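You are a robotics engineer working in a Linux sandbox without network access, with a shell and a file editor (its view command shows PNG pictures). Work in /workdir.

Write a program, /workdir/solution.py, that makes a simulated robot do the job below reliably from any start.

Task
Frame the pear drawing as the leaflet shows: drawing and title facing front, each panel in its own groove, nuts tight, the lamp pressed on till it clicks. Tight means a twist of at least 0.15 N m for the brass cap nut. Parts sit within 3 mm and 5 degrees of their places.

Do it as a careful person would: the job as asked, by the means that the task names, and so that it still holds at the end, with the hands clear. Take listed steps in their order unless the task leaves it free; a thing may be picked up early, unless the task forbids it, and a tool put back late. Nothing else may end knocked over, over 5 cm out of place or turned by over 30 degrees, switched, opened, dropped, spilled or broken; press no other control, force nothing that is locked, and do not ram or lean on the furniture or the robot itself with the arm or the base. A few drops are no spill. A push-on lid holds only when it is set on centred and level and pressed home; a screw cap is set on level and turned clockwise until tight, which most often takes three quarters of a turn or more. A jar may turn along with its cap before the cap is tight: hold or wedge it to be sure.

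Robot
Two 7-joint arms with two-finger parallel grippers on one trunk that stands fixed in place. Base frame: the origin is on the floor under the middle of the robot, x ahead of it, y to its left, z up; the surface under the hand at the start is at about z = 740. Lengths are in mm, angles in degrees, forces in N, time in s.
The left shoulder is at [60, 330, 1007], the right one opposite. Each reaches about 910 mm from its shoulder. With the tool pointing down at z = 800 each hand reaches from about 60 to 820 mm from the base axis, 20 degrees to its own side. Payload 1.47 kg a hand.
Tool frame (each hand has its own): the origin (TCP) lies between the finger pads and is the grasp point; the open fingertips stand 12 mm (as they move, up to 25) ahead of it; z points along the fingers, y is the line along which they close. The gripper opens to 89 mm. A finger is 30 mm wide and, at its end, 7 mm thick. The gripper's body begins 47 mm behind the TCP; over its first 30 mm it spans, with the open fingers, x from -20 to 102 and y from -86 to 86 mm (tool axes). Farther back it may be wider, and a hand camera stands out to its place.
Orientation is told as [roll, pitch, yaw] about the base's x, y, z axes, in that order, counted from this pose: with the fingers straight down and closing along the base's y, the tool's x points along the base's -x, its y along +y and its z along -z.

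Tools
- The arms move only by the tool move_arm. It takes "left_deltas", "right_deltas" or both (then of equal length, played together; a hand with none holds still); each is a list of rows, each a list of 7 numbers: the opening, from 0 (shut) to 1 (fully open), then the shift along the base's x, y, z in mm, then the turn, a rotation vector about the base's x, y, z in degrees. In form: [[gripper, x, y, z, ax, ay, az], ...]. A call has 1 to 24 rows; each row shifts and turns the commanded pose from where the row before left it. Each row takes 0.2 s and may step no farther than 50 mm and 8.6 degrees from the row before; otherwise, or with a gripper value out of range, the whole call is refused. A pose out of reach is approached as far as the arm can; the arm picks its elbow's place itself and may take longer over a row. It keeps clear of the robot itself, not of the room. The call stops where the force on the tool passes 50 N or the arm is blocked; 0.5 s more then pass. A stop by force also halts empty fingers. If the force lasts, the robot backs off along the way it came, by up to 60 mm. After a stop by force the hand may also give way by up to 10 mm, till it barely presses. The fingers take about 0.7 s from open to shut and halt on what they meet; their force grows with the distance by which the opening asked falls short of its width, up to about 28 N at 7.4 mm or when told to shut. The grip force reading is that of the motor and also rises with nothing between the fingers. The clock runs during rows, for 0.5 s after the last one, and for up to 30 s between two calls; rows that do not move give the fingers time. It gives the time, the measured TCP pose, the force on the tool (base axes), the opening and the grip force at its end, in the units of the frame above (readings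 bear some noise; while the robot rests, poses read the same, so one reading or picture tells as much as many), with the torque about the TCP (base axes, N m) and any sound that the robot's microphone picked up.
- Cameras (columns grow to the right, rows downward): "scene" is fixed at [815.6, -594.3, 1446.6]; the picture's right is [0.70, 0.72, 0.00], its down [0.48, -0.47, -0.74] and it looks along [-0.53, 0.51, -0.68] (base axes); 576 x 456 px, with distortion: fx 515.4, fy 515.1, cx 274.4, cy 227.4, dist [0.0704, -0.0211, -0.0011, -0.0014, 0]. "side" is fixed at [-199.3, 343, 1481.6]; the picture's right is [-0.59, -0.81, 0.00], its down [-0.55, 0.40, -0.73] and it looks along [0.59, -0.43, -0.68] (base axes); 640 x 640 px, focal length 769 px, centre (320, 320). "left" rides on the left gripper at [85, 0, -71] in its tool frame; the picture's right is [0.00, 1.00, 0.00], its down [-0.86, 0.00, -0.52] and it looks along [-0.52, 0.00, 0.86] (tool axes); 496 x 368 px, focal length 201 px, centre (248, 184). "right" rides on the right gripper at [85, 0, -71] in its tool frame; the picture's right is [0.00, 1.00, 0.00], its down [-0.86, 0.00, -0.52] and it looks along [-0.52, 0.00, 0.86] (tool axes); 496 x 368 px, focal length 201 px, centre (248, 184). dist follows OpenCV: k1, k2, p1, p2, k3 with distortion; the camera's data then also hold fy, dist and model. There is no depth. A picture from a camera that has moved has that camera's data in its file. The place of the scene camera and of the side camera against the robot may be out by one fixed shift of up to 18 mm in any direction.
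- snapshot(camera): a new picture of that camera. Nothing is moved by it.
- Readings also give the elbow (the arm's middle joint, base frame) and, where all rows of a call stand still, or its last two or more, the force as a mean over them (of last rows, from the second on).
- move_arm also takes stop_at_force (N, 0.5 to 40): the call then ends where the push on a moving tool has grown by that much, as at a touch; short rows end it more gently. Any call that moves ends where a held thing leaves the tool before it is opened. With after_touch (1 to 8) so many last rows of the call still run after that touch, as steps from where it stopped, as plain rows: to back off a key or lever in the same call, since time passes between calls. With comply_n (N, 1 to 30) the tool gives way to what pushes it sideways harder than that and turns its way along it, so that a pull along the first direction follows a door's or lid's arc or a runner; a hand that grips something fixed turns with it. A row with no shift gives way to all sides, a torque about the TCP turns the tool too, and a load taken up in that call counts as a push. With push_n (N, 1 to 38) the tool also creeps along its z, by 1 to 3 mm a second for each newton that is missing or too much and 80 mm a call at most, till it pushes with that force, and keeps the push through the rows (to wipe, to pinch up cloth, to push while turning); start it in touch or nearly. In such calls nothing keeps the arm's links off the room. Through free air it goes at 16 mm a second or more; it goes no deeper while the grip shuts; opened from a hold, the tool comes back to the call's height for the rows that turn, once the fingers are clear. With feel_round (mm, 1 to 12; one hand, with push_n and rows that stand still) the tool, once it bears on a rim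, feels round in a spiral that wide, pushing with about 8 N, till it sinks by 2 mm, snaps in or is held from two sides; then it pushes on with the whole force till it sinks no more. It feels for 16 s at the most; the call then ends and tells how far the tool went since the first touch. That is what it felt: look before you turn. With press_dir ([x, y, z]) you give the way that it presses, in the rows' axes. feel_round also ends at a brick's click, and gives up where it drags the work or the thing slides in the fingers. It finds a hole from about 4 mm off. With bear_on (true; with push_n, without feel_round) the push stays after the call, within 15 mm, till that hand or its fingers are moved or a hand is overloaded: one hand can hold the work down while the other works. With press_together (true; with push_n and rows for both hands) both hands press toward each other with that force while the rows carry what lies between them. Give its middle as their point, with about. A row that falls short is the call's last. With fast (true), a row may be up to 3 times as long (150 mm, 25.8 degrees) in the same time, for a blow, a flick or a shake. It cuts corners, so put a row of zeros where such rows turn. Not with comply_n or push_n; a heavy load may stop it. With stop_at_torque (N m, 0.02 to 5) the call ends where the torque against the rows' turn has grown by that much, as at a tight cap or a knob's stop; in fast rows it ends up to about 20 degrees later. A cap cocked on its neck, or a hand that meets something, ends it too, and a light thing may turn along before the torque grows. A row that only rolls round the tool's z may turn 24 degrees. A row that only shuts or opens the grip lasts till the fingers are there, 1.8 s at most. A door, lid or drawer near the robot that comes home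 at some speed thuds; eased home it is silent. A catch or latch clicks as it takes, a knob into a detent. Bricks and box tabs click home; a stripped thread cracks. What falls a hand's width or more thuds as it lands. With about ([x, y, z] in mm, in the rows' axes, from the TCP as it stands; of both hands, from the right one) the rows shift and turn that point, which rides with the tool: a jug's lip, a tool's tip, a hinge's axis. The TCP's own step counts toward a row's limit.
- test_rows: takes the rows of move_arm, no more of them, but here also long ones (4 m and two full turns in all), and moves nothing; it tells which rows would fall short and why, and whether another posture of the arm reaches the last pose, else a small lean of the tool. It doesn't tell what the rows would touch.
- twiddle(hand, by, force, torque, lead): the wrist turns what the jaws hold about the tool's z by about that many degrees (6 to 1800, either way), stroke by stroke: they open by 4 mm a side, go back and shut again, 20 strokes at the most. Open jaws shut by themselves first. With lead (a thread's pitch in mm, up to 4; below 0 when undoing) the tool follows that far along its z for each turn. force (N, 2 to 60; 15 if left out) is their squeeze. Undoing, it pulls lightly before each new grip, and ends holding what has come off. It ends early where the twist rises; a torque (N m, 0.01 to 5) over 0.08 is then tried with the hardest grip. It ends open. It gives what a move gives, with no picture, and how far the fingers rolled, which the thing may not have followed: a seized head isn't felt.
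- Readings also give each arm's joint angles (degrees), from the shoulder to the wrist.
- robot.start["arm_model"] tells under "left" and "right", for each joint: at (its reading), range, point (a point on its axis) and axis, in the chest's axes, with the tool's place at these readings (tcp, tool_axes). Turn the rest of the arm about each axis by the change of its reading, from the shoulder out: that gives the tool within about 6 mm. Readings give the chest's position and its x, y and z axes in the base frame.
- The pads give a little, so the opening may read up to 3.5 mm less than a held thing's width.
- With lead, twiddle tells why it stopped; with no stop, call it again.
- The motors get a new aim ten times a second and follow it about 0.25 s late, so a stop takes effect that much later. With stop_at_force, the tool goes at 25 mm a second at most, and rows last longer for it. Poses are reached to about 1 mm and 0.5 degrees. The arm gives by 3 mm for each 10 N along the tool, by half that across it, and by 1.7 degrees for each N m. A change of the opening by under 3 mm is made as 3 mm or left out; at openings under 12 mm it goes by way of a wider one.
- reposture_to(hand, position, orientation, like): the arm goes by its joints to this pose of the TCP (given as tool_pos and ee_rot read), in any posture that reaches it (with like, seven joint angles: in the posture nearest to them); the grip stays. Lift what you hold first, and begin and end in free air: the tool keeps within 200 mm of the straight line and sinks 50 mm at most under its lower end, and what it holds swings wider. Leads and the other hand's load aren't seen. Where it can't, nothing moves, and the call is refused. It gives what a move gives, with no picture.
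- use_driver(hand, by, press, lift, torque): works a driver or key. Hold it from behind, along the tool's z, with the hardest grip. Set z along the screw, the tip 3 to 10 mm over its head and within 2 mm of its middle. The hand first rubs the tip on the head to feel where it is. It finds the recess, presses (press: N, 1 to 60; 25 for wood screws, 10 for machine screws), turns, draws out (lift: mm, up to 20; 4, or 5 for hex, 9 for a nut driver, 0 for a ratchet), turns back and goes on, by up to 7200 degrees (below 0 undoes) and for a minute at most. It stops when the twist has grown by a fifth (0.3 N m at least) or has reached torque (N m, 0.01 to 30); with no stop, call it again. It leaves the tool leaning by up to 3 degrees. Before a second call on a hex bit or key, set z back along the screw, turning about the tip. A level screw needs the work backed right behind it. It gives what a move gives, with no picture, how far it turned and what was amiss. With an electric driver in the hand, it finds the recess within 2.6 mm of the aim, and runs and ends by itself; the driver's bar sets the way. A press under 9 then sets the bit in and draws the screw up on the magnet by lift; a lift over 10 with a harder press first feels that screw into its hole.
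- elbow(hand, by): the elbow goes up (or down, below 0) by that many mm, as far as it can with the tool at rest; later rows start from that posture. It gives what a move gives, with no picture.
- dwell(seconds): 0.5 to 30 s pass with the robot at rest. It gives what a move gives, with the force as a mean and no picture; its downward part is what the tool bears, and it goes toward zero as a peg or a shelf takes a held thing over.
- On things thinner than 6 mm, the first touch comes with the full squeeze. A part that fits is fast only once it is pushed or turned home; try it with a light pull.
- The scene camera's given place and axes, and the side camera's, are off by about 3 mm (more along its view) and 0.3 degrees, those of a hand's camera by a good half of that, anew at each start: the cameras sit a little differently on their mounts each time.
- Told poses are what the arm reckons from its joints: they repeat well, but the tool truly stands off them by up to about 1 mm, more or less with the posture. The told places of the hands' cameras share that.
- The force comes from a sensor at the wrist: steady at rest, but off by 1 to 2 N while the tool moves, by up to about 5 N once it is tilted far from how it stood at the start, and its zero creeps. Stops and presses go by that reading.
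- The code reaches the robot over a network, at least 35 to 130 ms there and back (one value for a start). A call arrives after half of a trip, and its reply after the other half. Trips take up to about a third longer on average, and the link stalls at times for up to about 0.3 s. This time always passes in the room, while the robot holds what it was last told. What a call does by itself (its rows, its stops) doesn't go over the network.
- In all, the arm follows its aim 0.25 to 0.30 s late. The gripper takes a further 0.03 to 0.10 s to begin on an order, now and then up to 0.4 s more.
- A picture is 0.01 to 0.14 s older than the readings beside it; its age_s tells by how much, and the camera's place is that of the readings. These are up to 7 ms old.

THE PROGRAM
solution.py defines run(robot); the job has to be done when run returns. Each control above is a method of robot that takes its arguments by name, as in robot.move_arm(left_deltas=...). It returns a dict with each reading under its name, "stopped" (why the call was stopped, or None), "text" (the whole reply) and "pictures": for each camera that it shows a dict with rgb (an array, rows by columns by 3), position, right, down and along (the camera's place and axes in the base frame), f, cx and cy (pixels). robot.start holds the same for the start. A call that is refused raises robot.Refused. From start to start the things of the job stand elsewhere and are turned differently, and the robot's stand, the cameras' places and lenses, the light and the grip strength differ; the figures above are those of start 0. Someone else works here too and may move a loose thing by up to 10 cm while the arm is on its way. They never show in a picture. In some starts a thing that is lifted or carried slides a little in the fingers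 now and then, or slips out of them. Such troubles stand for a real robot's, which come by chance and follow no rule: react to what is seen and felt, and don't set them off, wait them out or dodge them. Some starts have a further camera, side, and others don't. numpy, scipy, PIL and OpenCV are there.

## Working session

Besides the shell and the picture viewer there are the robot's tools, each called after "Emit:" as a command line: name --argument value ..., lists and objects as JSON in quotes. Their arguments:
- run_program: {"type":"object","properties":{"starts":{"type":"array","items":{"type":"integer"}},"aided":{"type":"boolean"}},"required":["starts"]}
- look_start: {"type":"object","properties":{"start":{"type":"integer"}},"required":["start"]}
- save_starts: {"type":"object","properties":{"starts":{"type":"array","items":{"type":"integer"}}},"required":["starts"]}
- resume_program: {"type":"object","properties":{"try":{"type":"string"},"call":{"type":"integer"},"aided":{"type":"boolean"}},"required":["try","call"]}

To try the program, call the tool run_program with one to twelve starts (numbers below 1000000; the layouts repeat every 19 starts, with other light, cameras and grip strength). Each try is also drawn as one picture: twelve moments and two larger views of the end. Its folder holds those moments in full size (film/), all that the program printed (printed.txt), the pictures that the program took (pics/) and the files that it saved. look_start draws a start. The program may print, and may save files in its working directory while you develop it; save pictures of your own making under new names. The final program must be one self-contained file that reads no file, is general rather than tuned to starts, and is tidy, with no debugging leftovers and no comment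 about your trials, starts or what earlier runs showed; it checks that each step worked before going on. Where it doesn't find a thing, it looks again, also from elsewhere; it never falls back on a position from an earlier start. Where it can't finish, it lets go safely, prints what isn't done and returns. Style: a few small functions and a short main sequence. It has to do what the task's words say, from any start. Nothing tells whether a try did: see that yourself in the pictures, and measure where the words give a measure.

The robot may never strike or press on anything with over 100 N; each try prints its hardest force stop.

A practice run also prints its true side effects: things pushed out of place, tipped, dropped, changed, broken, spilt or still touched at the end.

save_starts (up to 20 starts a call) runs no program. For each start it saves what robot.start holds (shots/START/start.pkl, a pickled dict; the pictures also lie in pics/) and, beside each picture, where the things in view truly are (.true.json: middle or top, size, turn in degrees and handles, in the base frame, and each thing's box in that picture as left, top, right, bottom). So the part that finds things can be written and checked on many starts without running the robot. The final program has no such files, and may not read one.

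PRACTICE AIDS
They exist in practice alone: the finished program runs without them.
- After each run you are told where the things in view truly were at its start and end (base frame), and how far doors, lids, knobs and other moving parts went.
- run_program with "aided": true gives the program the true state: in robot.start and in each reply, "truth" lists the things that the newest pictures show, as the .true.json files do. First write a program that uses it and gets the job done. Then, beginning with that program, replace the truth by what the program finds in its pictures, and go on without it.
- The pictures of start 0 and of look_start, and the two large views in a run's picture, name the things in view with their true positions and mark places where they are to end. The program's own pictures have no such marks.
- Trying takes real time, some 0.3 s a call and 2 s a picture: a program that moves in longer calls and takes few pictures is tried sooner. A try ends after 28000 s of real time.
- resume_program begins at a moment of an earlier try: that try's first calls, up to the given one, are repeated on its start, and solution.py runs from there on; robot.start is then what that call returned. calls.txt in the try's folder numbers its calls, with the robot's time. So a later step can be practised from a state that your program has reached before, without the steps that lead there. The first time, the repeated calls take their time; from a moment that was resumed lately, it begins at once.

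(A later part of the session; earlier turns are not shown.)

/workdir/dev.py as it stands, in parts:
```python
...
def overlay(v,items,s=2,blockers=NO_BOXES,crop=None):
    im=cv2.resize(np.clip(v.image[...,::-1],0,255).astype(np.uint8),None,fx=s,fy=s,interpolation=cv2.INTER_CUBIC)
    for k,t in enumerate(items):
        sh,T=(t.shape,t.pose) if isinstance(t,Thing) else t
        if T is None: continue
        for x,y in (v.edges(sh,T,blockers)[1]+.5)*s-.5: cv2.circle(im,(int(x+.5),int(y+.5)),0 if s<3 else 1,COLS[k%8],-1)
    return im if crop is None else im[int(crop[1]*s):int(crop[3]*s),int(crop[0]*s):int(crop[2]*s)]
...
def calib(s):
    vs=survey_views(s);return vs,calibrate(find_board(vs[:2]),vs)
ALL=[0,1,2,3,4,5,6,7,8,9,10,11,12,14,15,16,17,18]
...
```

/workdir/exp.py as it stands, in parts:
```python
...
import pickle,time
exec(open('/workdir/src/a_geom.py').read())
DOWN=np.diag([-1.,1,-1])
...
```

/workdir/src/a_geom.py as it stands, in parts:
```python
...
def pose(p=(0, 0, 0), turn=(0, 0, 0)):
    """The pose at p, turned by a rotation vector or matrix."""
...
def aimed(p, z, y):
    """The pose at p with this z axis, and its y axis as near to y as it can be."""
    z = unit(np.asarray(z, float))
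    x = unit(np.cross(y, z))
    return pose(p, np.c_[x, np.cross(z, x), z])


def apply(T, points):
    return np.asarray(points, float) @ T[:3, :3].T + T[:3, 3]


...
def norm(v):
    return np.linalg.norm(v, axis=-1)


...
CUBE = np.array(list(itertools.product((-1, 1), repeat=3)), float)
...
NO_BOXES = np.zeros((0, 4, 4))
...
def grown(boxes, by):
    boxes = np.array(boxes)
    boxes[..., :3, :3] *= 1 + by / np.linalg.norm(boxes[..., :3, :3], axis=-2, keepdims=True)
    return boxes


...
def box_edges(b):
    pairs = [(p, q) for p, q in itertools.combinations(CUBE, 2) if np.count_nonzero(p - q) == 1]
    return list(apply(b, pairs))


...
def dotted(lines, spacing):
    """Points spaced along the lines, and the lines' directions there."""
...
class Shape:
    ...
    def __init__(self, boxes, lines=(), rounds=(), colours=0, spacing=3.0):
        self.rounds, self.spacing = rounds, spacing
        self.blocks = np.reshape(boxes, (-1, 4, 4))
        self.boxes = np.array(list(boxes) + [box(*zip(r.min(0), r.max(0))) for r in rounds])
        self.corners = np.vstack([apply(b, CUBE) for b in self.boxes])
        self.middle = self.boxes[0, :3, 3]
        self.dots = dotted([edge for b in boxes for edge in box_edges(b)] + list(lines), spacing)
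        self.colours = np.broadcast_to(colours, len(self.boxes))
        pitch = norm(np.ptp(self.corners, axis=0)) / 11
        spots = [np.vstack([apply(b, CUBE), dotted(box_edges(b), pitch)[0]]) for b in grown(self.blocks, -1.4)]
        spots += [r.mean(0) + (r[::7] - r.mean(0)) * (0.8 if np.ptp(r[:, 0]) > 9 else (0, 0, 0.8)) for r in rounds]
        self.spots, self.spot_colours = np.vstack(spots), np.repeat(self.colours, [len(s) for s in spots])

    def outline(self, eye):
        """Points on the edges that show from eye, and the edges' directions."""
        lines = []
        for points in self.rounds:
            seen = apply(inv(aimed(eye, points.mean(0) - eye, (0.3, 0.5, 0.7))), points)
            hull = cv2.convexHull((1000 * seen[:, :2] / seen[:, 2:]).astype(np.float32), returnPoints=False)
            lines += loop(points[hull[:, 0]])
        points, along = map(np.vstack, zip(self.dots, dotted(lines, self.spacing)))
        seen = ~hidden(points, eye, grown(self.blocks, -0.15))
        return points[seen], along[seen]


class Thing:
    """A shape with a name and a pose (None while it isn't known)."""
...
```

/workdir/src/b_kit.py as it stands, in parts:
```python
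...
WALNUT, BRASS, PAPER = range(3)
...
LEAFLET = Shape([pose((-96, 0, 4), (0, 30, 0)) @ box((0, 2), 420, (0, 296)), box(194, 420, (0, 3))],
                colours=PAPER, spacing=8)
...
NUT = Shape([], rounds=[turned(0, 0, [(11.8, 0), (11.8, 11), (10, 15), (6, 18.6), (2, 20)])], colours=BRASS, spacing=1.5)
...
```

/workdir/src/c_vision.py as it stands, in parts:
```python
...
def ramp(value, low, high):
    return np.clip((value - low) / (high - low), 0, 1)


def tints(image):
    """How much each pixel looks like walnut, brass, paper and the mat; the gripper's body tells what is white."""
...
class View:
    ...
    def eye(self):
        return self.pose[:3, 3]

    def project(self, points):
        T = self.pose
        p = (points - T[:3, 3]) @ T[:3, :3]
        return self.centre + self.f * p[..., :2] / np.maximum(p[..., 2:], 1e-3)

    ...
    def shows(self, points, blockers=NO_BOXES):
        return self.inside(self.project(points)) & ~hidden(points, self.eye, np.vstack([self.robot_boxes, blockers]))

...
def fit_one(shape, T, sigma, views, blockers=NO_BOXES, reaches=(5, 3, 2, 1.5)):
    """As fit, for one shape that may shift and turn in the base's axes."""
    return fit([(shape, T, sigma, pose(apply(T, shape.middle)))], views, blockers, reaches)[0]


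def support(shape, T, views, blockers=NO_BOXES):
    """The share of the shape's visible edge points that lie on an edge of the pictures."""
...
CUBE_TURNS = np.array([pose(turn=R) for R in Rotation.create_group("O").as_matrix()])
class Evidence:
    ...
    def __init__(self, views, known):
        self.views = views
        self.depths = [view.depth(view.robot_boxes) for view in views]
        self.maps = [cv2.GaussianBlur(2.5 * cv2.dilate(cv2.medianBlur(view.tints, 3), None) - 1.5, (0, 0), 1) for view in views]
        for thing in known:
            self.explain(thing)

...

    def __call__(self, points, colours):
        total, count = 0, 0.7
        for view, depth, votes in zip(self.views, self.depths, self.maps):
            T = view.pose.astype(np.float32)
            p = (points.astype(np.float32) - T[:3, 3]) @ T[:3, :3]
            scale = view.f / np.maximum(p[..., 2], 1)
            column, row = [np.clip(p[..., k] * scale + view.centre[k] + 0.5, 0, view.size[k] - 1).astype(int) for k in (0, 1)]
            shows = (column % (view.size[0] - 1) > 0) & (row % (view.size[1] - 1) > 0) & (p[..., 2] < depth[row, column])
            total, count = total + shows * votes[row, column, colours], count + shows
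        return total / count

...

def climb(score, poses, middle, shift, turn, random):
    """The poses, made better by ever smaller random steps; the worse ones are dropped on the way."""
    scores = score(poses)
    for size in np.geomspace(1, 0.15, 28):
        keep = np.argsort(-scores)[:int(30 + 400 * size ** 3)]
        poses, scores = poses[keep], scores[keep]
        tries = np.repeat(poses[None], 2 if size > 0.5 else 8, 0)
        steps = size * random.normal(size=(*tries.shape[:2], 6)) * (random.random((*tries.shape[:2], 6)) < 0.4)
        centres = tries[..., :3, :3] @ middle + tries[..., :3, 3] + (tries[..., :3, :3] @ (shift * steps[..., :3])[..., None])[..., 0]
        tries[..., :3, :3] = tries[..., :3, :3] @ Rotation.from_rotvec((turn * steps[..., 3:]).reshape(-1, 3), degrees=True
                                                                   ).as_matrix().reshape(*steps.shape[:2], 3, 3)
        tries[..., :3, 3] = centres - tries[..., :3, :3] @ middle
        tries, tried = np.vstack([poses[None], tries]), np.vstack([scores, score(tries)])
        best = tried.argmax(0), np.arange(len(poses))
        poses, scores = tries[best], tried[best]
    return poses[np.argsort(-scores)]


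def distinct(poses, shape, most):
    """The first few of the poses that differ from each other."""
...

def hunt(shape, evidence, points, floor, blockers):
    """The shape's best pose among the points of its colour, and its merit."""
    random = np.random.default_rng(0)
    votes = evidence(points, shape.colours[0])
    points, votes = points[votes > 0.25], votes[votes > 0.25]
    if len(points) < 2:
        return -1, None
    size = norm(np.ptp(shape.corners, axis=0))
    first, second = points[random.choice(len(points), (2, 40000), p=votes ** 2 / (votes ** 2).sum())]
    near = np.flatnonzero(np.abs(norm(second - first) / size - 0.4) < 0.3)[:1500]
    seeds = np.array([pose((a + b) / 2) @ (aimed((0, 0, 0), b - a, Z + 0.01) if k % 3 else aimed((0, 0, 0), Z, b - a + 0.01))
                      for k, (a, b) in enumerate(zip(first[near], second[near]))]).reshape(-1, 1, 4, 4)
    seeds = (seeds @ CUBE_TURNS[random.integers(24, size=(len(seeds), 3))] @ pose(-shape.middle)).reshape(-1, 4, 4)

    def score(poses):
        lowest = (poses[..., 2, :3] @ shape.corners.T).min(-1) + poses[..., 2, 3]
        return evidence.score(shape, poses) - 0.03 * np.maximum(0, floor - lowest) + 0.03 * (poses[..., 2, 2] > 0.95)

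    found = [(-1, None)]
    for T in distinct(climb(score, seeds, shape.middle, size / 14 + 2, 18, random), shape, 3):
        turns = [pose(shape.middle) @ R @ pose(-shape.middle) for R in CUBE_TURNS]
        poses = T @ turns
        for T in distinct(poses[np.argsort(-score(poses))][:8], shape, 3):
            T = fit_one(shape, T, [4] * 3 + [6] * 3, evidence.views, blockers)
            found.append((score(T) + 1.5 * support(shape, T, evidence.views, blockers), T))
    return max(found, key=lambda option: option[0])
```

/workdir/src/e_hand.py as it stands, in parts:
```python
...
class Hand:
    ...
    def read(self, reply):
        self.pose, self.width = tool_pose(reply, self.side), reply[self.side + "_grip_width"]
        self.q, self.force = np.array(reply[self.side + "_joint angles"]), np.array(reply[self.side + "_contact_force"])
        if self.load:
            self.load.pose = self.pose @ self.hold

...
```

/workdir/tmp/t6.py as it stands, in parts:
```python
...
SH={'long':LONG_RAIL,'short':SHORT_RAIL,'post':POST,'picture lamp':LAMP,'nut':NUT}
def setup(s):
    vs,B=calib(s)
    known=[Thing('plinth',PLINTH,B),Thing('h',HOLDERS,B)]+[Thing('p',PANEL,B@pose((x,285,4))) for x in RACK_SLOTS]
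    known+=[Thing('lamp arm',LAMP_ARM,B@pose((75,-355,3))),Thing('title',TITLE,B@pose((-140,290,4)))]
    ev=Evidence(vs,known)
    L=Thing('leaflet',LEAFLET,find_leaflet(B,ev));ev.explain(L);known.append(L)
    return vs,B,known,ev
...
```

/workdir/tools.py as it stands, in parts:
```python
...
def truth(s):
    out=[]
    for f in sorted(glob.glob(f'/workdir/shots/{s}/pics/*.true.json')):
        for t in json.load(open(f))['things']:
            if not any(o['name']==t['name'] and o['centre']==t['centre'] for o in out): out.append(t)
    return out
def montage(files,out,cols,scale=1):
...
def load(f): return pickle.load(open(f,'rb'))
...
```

View /workdir/tmp/m1.png

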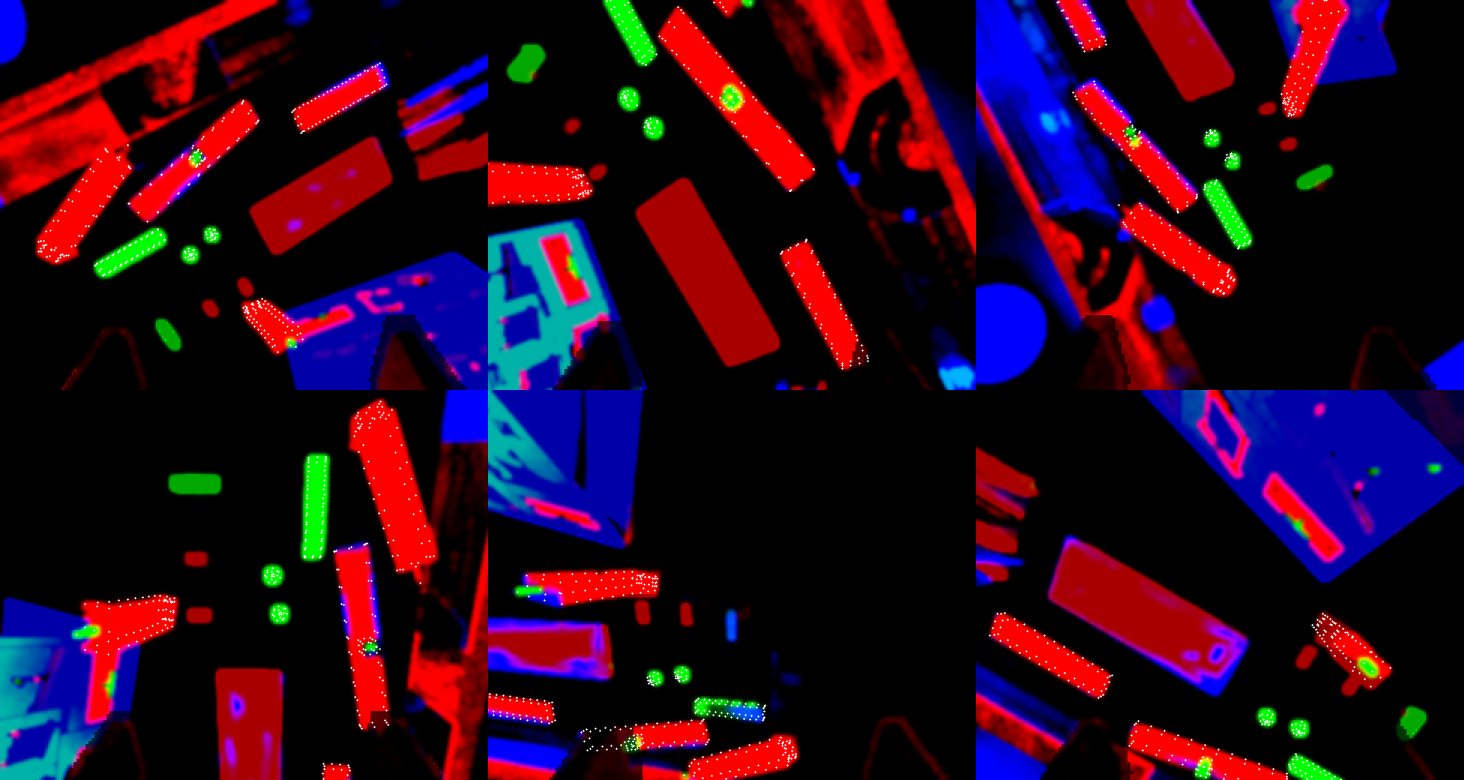

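```bash
cd /workdir; python - <<'EOF'
s=open('src/a_geom.py').read()
a=s.index("        pitch = norm(np.ptp");b=s.index("    def outline")
s=s[:a]+'''        self.size = np.ptp(self.corners, axis=0)
        cores = [b @ np.diag([*np.maximum(0.3, 1 - 3 / norm(b[:3, :3].T)), 1]) for b in self.boxes]
        spots = [dotted(box_edges(b) if k == 0 else apply(b, [CUBE[:4], CUBE[:3:-1]]).swapaxes(0, 1), self.size.max() / 9)[0]
                 for k, b in enumerate(cores)]
        spots[0] = np.vstack([spots[0], apply(cores[0], CUBE)])
        self.spots, self.spot_colours = np.vstack(spots), np.repeat(self.colours, [len(s) for s in spots])

'''+s[b:]
open('src/a_geom.py','w').write(s)
s=open('src/c_vision.py').read()
a=s.index("        self.maps = [");b=s.index("    def __call__")
s=s[:a]+'''        self.maps = []
        sheets = np.vstack([NO_BOXES] + [thing.boxes for thing in known if thing.shape is LEAFLET])
        for view in views:
            glint = view.tints[..., PAPER] * (view.depth(sheets) == np.inf)
            doubt = np.maximum(glint, ramp(view.image[..., 1], 70, 45))[..., None]
            votes = view.tints - 1.5 * (1 - view.tints) * (1 - doubt)
            self.maps.append(cv2.GaussianBlur(cv2.dilate(cv2.medianBlur(votes, 3), None), (0, 0), 1))
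        for thing in known:
            self.explain(thing)

    def explain(self, thing):
        """From now on the thing hides what is behind it, and its own colour counts for little."""
        for view, depth, votes in zip(self.views, self.depths, self.maps):
            for b, colour in zip(grown(thing.boxes, 2), thing.shape.colours):
                own = view.depth([b])
                np.minimum(depth, own + 3, out=depth)
                np.minimum(votes[..., colour], 0.1, out=votes[..., colour], where=own < np.inf)

'''+s[b:]
a=s.index("def hunt(")
s=s[:a]+'''def hunt(shape, evidence, points, floor, blockers):
    """The shape's best pose among the points of its colour, and its merit."""
    random = np.random.default_rng(0)
    votes = evidence(points, shape.colours[0])
    points, weights = points[votes > 0.3], votes[votes > 0.3] ** 3
    if len(points) < 2:
        return 0, None
    first, second = points[random.choice(len(points), (2, 40000), p=weights / weights.sum())]
    near = np.abs(norm(second - first) / shape.size.max() - 0.6) < 0.35
    turns = CUBE_TURNS @ pose(-shape.middle)
    lengthwise = turns[np.abs(turns[:, 2, shape.size.argmax()]) > 0.5]
    seeds = np.array([aimed((a + b) / 2, b - a, Z + 0.01) for a, b in zip(first[near][:1200], second[near])] + [pose(points[0])])
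    seeds = (seeds[:, None] @ lengthwise[random.integers(8, size=(len(seeds), 3))]).reshape(-1, 4, 4)

    def score(poses):
        lowest = (poses[..., 2, :3] @ shape.corners.T).min(-1) + poses[..., 2, 3]
        return evidence.score(shape, poses) - 0.03 * np.maximum(0, floor - lowest) + 0.03 * (poses[..., 2, 2] > 0.95)

    found = []
    for T in distinct(climb(score, seeds, shape.middle, shape.size.max() / 14 + 2, 18, random), shape, 4):
        poses = T @ pose(shape.middle) @ turns
        for T in distinct(poses[np.argsort(-score(poses))][:8], shape, 4):
            T = fit_one(shape, T, [4] * 3 + [6] * 3, evidence.views, blockers)
            found.append((0.5 * score(T) + support(shape, T, evidence.views, blockers), T))
    return max(found, key=lambda option: option[0])
'''
open('src/c_vision.py','w').write(s)
EOF
cat > tmp/t5.py <<'EOF'
exec(open('/workdir/tmp/t6.py').read().split("if __name__")[0])
def err(n,T,gt):
    c=apply(T,SH[n].corners)
    return min([norm(c[:,None]-apply(G,SH[n].corners)).min(1).max() if n!='nut' else norm(apply(T,NUT.middle)-apply(G,NUT.middle)) for m,G in gt if m==n])
for s in (list(map(int,sys.argv[1:])) or ALL):
    vs,B,known,ev=setup(s);t0=time.time();gt=load(f'tmp/gt{s}.pk')
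    grid=apply(B,np.mgrid[-240:330:6,-560:560:6,0:130:6].reshape(3,-1).T);out=[]
    for group in (['long','post','post','short'],['picture lamp','nut','nut']):
        pts=grid[ev(grid,SH[group[0]].colours[0])>.3]
        for n in group:
            bl=np.vstack([t.boxes for t in known])
            m,T=hunt(SH[n],ev,pts,B[2,3]-6,bl)
            if T is None: out.append((n[:4],None));continue
            g=[round(float(.5*ev.score(SH[n],G)+support(SH[n],G,vs,bl)),2) for k,G in gt if k==n]
            t=Thing(n,SH[n],T);known.append(t);ev.explain(t);e=int(err(n,T,gt));out.append((n[:4],round(float(m),2),e)+((g,) if e>4 else ()))
    print(s,round(time.time()-t0),out,flush=True)
EOF
cat > both.sh <<'EOF'
export OMP_NUM_THREADS=1 OPENBLAS_NUM_THREADS=1
python $1 0 1 2 3 4 5 6 7 8 > tmp/o1 2>&1 & python $1 9 10 11 12 14 15 16 17 18 > tmp/o2 2>&1; wait; cat tmp/o1 tmp/o2
EOF
bash both.sh tmp/t5.py
```

```text
0 9 [('long', 1.09, 2), ('post', 1.14, 0), ('post', 1.02, 0), ('shor', 1.14, 1), ('pict', 1.18, 2), ('nut', 0.88, 0), ('nut', 0.82, 6, [0.8, 0.35])]
1 9 [('long', 1.15, 0), ('post', 1.05, 8, [0.98, 1.11]), ('post', 1.12, 0), ('shor', 1.21, 0), ('pict', 1.15, 0), ('nut', 0.9, 5, [0.84, 0.74]), ('nut', 0.87, 5, [0.84, 0.47])]
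2 7 [('long', 1.14, 0), ('post', 0.98, 0), ('post', 0.64, 547, [0.12, 0.65]), ('shor', 0.72, 497, [0.78]), ('pict', 1.2, 6, [1.09]), ('nut', 0.81, 5, [0.7, 0.72]), ('nut', 0.85, 5, [0.7, 0.42])]
3 9 [('long', 1.15, 0), ('post', 1.19, 0), ('post', 1.14, 14, [0.81, 0.98]), ('shor', 1.18, 0), ('pict', 1.05, 0), ('nut', 0.42, 370, [0.65]), ('nut', 0.69, 8, [0.65])]
4 8 [('long', 1.1, 0), ('post', 0.94, 0), ('post', 0.66, 652, [0.62, 0.39]), ('shor', 0.51, 461, [0.69]), ('pict', 1.1, 2), ('nut', 0.83, 3), ('nut', 0.75, 2)]
5 9 [('long', 1.11, 0), ('post', 1.08, 0), ('post', 1.06, 0), ('shor', 1.16, 0), ('pict', 1.07, 9, [1.01]), ('nut', 0.82, 2), ('nut', 0.87, 3)]
6 8 [('long', 1.18, 0), ('post', 1.16, 0), ('post', 0.82, 479, [1.12, 0.76]), ('shor', 0.88, 374, [0.85]), ('pict', 1.19, 0), ('nut', 0.89, 4), ('nut', 0.87, 5, [0.78, 0.56])]
7 8 [('long', 0.68, 125, [1.04]), ('post', 0.83, 353, [0.83, 0.87]), ('post', 1.08, 21, [0.83, 0.87]), ('shor', 0.98, 311, [0.88]), ('pict', 1.24, 0), ('nut', 0.91, 4), ('nut', 0.5, 392, [0.61, 0.53])]
8 9 [('long', 1.18, 0), ('post', 1.05, 0), ('post', 0.79, 512, [0.69, 0.96]), ('shor', 0.62, 314, [0.74]), ('pict', 1.15, 1), ('nut', 0.77, 4), ('nut', 0.84, 6, [0.74, 0.26])]
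9 9 [('long', 1.2, 0), ('post', 1.18, 0), ('post', 1.2, 0), ('shor', 1.25, 0), ('pict', 1.17, 0), ('nut', 0.9, 7, [0.85, 0.86]), ('nut', 0.96, 1)]
10 9 [('long', 1.12, 0), ('post', 1.16, 0), ('post', 0.85, 506, [0.86, 0.76]), ('shor', 0.56, 379, [0.83]), ('pict', 1.14, 0), ('nut', 0.9, 6, [0.8, 0.72]), ('nut', 0.71, 3)]
11 8 [('long', 1.13, 0), ('post', 1.17, 0), ('post', 0.78, 324, [0.78, 1.07]), ('shor', 0.84, 353, [0.77]), ('pict', 1.17, 0), ('nut', 0.96, 1), ('nut', 0.87, 6, [0.8, 0.5])]
12 9 [('long', 1.07, 0), ('post', 1.02, 0), ('post', 0.77, 329, [0.95, 0.68]), ('shor', 0.56, 444, [0.83]), ('pict', 1.03, 4), ('nut', 0.5, 374, [0.63, 0.71]), ('nut', 0.43, 364, [0.63, 0.71])]
14 9 [('long', 1.1, 0), ('post', 0.8, 278, [0.93, 1.05]), ('post', 1.06, 0), ('shor', 0.62, 502, [0.83]), ('pict', 1.24, 0), ('nut', 0.9, 5, [0.84, 0.83]), ('nut', 0.86, 3)]
15 9 [('long', 1.16, 0), ('post', 1.16, 0), ('post', 1.16, 0), ('shor', 1.14, 2), ('pict', 1.18, 0), ('nut', 0.84, 6, [0.77, 0.7]), ('nut', 0.82, 6, [0.77, 0.41])]
16 9 [('long', 1.24, 0), ('post', 1.12, 0), ('post', 0.8, 426, [0.94, 0.75]), ('shor', 0.65, 404, [0.86]), ('pict', 1.25, 0), ('nut', 0.91, 4), ('nut', 0.96, 6, [0.88, 0.66])]
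17 9 [('long', 1.22, 0), ('post', 1.15, 0), ('post', 0.81, 391, [0.74, 1.17]), ('shor', 0.89, 439, [0.77]), ('pict', 1.16, 0), ('nut', 0.94, 4), ('nut', 0.92, 5, [0.58, 0.81])]
18 8 [('long', 1.15, 0), ('post', 1.1, 0), ('post', 0.84, 534, [1.01, 0.74]), ('shor', 0.58, 523, [0.9]), ('pict', 1.2, 0), ('nut', 0.88, 2), ('nut', 0.81, 4)]
```

```bash
cd /workdir; python - <<'EOF'
s=open('src/c_vision.py').read()
a=s.index("def climb(")
s=s[:a]+'''def climb(score, poses, shift, turn, random):
    """The poses, made better by ever smaller random steps; the worse ones of each place are dropped on the way."""
    scores = score(poses)
    for size in np.geomspace(1, 0.15, 28):
        order = np.argsort(-scores)
        cells = (poses[order, :3, 3] // 50) @ (1, 100, 10000)
        crowd = np.tril(cells[:, None] == cells, -1).sum(1)
        keep = order[np.argsort(0.04 * crowd - scores[order])[:int(40 + 400 * size ** 3)]]
        poses, scores = poses[keep], scores[keep]
        steps = random.normal(size=((2 if size > 0.5 else 8) * len(keep), 6))
        steps *= size * (random.random(steps.shape) < 0.4)
        moves = np.tile(np.eye(4), (len(steps), 1, 1))
        moves[:, :3, 3], moves[:, :3, :3] = shift * steps[:, :3], Rotation.from_rotvec(turn * steps[:, 3:], degrees=True).as_matrix()
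        tries = poses @ moves.reshape(-1, *poses.shape)
        tries, tried = np.vstack([poses[None], tries]), np.vstack([scores, score(tries)])
        best = tried.argmax(0), np.arange(len(poses))
        poses, scores = tries[best], tried[best]
    return poses[np.argsort(-scores)]


def distinct(poses, points, apart, most):
    """The first few of the poses that put the points at different places."""
    kept = []
    for T in poses:
        if len(kept) < most and all(norm(apply(T, points)[:, None] - apply(K, points)).min(1).max() > apart for K in kept):
            kept.append(T)
    return kept


def hunt(shape, evidence, points, floor, blockers):
    """The shape's best pose among the points of its colour, and its merit."""
    random, turn = np.random.default_rng(0), 1 if len(shape.blocks) else 1e-3
    votes = evidence(points, shape.colours[0])
    points, weights = points[votes > 0.3], votes[votes > 0.3] ** 2
    if len(points) < 2:
        return 0, None
    first, second = points[random.choice(len(points), (2, 40000), p=weights / weights.sum())]
    near = np.abs(norm(second - first) / shape.size.max() - 0.6) < 0.35
    turns, seeds = CUBE_TURNS[:1], np.array([pose(p) for p in first[:300]])
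    if turn == 1 and near.any():
        turns, lengthwise = CUBE_TURNS, CUBE_TURNS[np.abs(CUBE_TURNS[:, 2, shape.size.argmax()]) > 0.5]
        seeds = np.array([aimed((a + b) / 2, b - a, Z + 0.01) for a, b in zip(first[near][:1000], second[near])])
        seeds = (seeds[:, None] @ lengthwise[random.integers(8, size=(len(seeds), 3))]).reshape(-1, 4, 4)

    def score(centred):
        poses = centred @ pose(-shape.middle)
        lowest = (poses[..., 2, :3] @ shape.corners.T).min(-1) + poses[..., 2, 3]
        return evidence.score(shape, poses) - 0.03 * np.maximum(0, floor - lowest) + 0.12 * ramp(poses[..., 2, 2], 0.8, 0.95)

    found = []
    for T in distinct(climb(score, seeds, shape.size.max() / 14 + 2, 18 * turn, random), [(0, 0, 0)], 20, 5):
        poses = T @ turns
        for T in distinct(poses[np.argsort(-score(poses))][:8] @ pose(-shape.middle), shape.corners, 6, 4):
            T = fit_one(shape, T, [4] * 3 + [6 * turn] * 3, evidence.views, blockers, (5, 3, 1.5))
            found.append((0.5 * score(T @ pose(shape.middle)) + support(shape, T, evidence.views, blockers), T))
    merit, T = max(found, key=lambda option: option[0])
    return merit, fit_one(shape, T, [4] * 3 + [6 * turn] * 3, evidence.views, blockers, (2, 1.5))
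'''
open('src/c_vision.py','w').write(s)
EOF
cat > tmp/t5.py <<'EOF'
exec(open('/workdir/tmp/t6.py').read().split("if __name__")[0])
assert np.allclose(CUBE_TURNS[0],np.eye(4)) or print(CUBE_TURNS[0]) or True
def err(n,T,gt):
    c=apply(T,SH[n].corners)
    return min([norm(c[:,None]-apply(G,SH[n].corners)).min(1).max() if n!='nut' else norm(apply(T,NUT.middle)-[t['centre'] for t in truth(s) if 'nut' in t['name']]).min() for m,G in gt if m==n])
for s in (list(map(int,sys.argv[1:])) or ALL):
    vs,B,known,ev=setup(s);t0=time.time();gt=load(f'tmp/gt{s}.pk')
    grid=apply(B,np.mgrid[-240:330:6,-560:560:6,0:130:6].reshape(3,-1).T);out=[];res=[]
    for group in (['long','post','post','short'],['picture lamp','nut','nut']):
        pts=grid[ev(grid,SH[group[0]].colours[0])>.3]
        while group:
            bl=np.vstack([t.boxes for t in known])
            opts=sorted([(*hunt(SH[n],ev,pts,B[2,3]-6,bl),n) for n in dict.fromkeys(group)],key=lambda o:-o[0]-SH[o[2]].size.max()/600)
            m,T,n=opts[0];group.remove(n)
            if T is None: out.append((n[:4],None));continue
            g=[round(float(.5*ev.score(SH[n],G)+support(SH[n],G,vs,bl)),2) for k,G in gt if k==n]
            t=Thing(n,SH[n],T);known.append(t);ev.explain(t);e=int(err(n,T,gt));out.append((n[:4],round(float(m),2),e)+((g,) if e>4 else ()));res.append((n,T))
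    print(s,round(time.time()-t0),out,flush=True);pickle.dump(res,open(f'tmp/det{s}.pk','wb'))
EOF
python -c "
from scipy.spatial.transform import Rotation as R
print([i for i,m in enumerate(R.create_group('O').magnitude()) if m<1e-6])"
sed -i 's/turns, seeds = CUBE_TURNS\[:1\], np/turns, seeds = pose()[None], np/' src/c_vision.py; sed -i '/^assert/d' tmp/t5.py
bash both.sh tmp/t5.py
```

```text
[3]
0 13 [('long', 1.14, 2), ('shor', 1.17, 0), ('post', 1.13, 0), ('post', 1.01, 0), ('pict', 1.21, 1), ('nut', 0.85, 7, [0.83, 0.78]), ('nut', 0.87, 0)]
1 13 [('long', 1.19, 0), ('shor', 0.96, 528, [1.18]), ('post', 1.05, 8, [0.98, 0.68]), ('post', 0.87, 138, [0.63, 0.68]), ('pict', 1.19, 3), ('nut', 0.88, 3), ('nut', 0.8, 4)]
2 12 [('long', 1.15, 0), ('shor', 1.11, 0), ('post', 0.98, 0), ('post', 0.94, 117, [0.12, 0.64]), ('pict', 1.24, 6, [1.09]), ('nut', 0.77, 4), ('nut', 0.76, 5, [0.7, 0.29])]
3 13 [('long', 1.19, 0), ('shor', 1.23, 0), ('post', 1.18, 0), ('post', 0.99, 13, [0.81, 0.98]), ('pict', 1.05, 0), ('nut', 0.45, 470, [0.49]), ('nut', 0.47, 399, [0.49])]
4 12 [('long', 1.13, 0), ('shor', 1.13, 1), ('post', 1.04, 24, [0.94, 0.47]), ('post', 1.03, 0), ('pict', 1.2, 2), ('nut', 0.78, 2), ('nut', 0.75, 2)]
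5 13 [('long', 1.13, 0), ('shor', 1.14, 0), ('post', 1.08, 0), ('post', 1.06, 0), ('pict', 1.11, 7, [1.01]), ('nut', 0.85, 4), ('nut', 0.81, 2)]
6 13 [('long', 1.23, 0), ('post', 1.18, 0), ('shor', 1.21, 0), ('post', 1.16, 0), ('pict', 1.22, 0), ('nut', 0.88, 2), ('nut', 0.85, 6, [0.78, 0.59])]
7 17 [('shor', 1.27, 0), ('post', 1.18, 0), ('long', 1.13, 0), ('post', 1.14, 21, [0.88, 0.84]), ('pict', 1.28, 0), ('nut', 0.53, 390, [0.86, 0.63]), ('nut', 0.9, 2)]
8 14 [('long', 1.23, 0), ('shor', 1.14, 0), ('post', 1.05, 0), ('post', 1.02, 0), ('pict', 1.19, 6, [1.16]), ('nut', 0.91, 6, [0.85, 0.76]), ('nut', 0.82, 2)]
9 13 [('long', 1.25, 0), ('shor', 1.29, 0), ('post', 1.18, 0), ('post', 1.2, 0), ('pict', 1.17, 0), ('nut', 0.92, 6, [0.85, 0.86]), ('nut', 0.91, 1)]
10 13 [('long', 1.17, 0), ('post', 1.16, 0), ('shor', 1.16, 0), ('post', 0.73, 21, [0.86, 0.8]), ('pict', 1.18, 0), ('nut', 0.87, 5, [0.8, 0.78]), ('nut', 0.84, 2)]
11 14 [('long', 1.18, 0), ('post', 1.17, 0), ('shor', 1.14, 0), ('post', 1.07, 0), ('pict', 1.24, 0), ('nut', 0.97, 3), ('nut', 0.82, 5, [0.8, 0.64])]
12 13 [('long', 1.11, 0), ('shor', 1.16, 0), ('post', 1.02, 0), ('post', 1.01, 0), ('pict', 1.22, 4), ('nut', 0.89, 3), ('nut', 0.8, 4)]
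14 14 [('shor', 1.25, 0), ('long', 1.15, 0), ('post', 0.93, 0), ('post', 1.1, 0), ('pict', 1.28, 0), ('nut', 0.95, 3), ('nut', 0.9, 3)]
15 13 [('long', 1.2, 0), ('post', 1.16, 0), ('post', 1.16, 0), ('shor', 1.19, 5, [1.11]), ('pict', 1.22, 0), ('nut', 0.82, 4), ('nut', 0.82, 0)]
16 13 [('long', 1.29, 0), ('shor', 1.26, 0), ('post', 1.12, 0), ('post', 1.0, 0), ('pict', 1.3, 0), ('nut', 0.96, 4), ('nut', 0.93, 1)]
17 16 [('long', 1.27, 0), ('post', 1.23, 0), ('shor', 1.24, 0), ('post', 1.15, 0), ('pict', 1.18, 0), ('nut', 0.91, 5, [0.87, 0.81]), ('nut', 0.86, 5, [0.65, 0.81])]
18 14 [('long', 1.19, 0), ('shor', 1.27, 0), ('post', 1.1, 0), ('post', 1.07, 0), ('pict', 1.23, 0), ('nut', 0.84, 4), ('nut', 0.82, 5, [0.77, 0.65])]
```

```bash
cd /workdir; cat > tmp/t8.py <<'EOF'
exec(open('/workdir/tmp/t6.py').read().split("if __name__")[0])
ims=[]
for s,c in [(1,(630,0,760)),(2,(600,-240,760)),(3,(415,-94,778)),(4,(598,-439,757)),(7,(330,-260,770)),(10,(515,-205,850))]:
    vs,B=calib(s);det=load(f'tmp/det{s}.pk');c=np.array(c,float)
    best=sorted([v for v in vs if v.shows(c+80*CUBE*(1,1,.2)).all()] or vs,key=lambda v:norm(v.eye-c))
    for v in (best[0],best[min(2,len(best)-1)]):
        u=v.project(c);r=64
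        x,y=np.clip(u-r,0,v.size-2*r)
        ims.append(overlay(v,[(SH[n],T) for n,T in det],3,crop=(x,y,x+2*r,y+2*r)))
montage(ims,'tmp/m1.png',4)
EOF
python tmp/t8.py
```

```text
(no output)
```

View /workdir/tmp/m1.png

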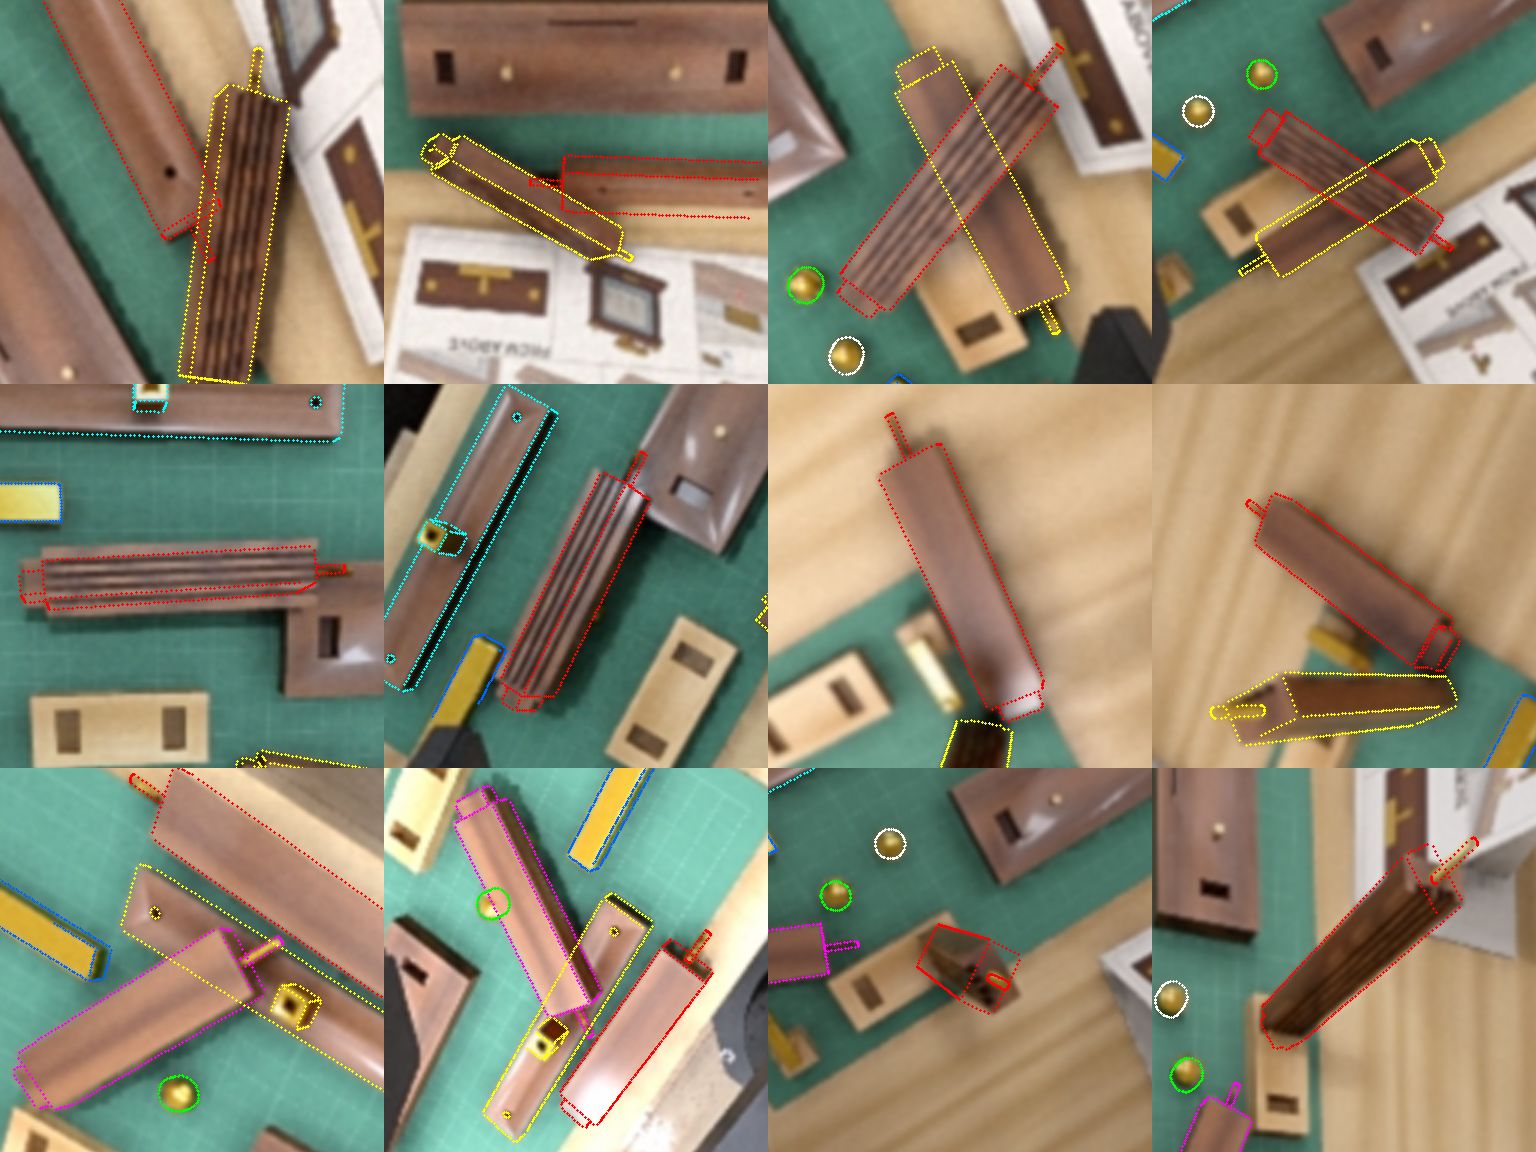

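```bash
cd /workdir
ls runs/01[5-9]*/*.pkl | tr '\n' ' ' | sed 's#runs/##g'
```

```text
015_start16/d0.pkl 015_start16/d1.pkl 015_start16/d2.pkl 015_start16/d3.pkl 015_start16/e0.pkl 015_start16/e1.pkl 015_start16/e2.pkl 015_start16/e3.pkl 015_start16/g0.pkl 015_start16/g1.pkl 015_start16/g2.pkl 015_start16/g3.pkl 016_start16/a0.pkl 016_start16/a1.pkl 016_start16/a2.pkl 016_start16/a3.pkl 016_start16/a4.pkl 017_start16/a0.pkl 017_start16/a1.pkl 017_start16/a2.pkl 017_start16/a3.pkl 017_start16/a4.pkl 017_start16/a5.pkl 018_start16/a1.pkl 018_start16/a3.pkl 018_start16/a4.pkl 018_start16/a5.pkl 018_start16/b0.pkl 018_start16/b1.pkl 018_start16/b2.pkl 018_start16/b3.pkl 018_start16/b4.pkl 018_start16/c0.pkl 018_start16/c1.pkl 018_start16/c2.pkl 018_start16/c3.pkl 018_start16/c4.pkl 018_start16/d0.pkl 018_start16/d1.pkl 018_start16/d2.pkl 018_start16/d3.pkl 018_start16/d4.pkl 019_start15/a0.pkl 019_start15/a1.pkl 019_start15/a2.pkl 019_start15/b0.pkl 019_start15/b1.pkl 019_start15/b2.pkl 019_start15/c0.pkl 019_start15/c1.pkl 019_start15/c2.pkl 019_start15/d0.pkl 019_start15/d1.pkl 019_start15/d2.pkl 
```

```bash
cd /workdir; python - <<'EOF'
from tools import *
fs=['016_start16/a3','016_start16/a4','017_start16/a1','017_start16/a2','017_start16/a3','017_start16/a4','018_start16/a3','018_start16/b2','018_start16/b3','018_start16/c2','018_start16/c3','018_start16/d3']
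montage([load('runs/'+f+'.pkl')['rgb'][...,::-1].copy() for f in fs],'tmp/m1.png',4,.75)
print(load('runs/'+fs[0]+'.pkl').keys())
EOF
```

```text
dict_keys(['position', 'right', 'down', 'along', 'f', 'cx', 'cy', 'age_s', 'rgb', 'tcp', 'w'])
```

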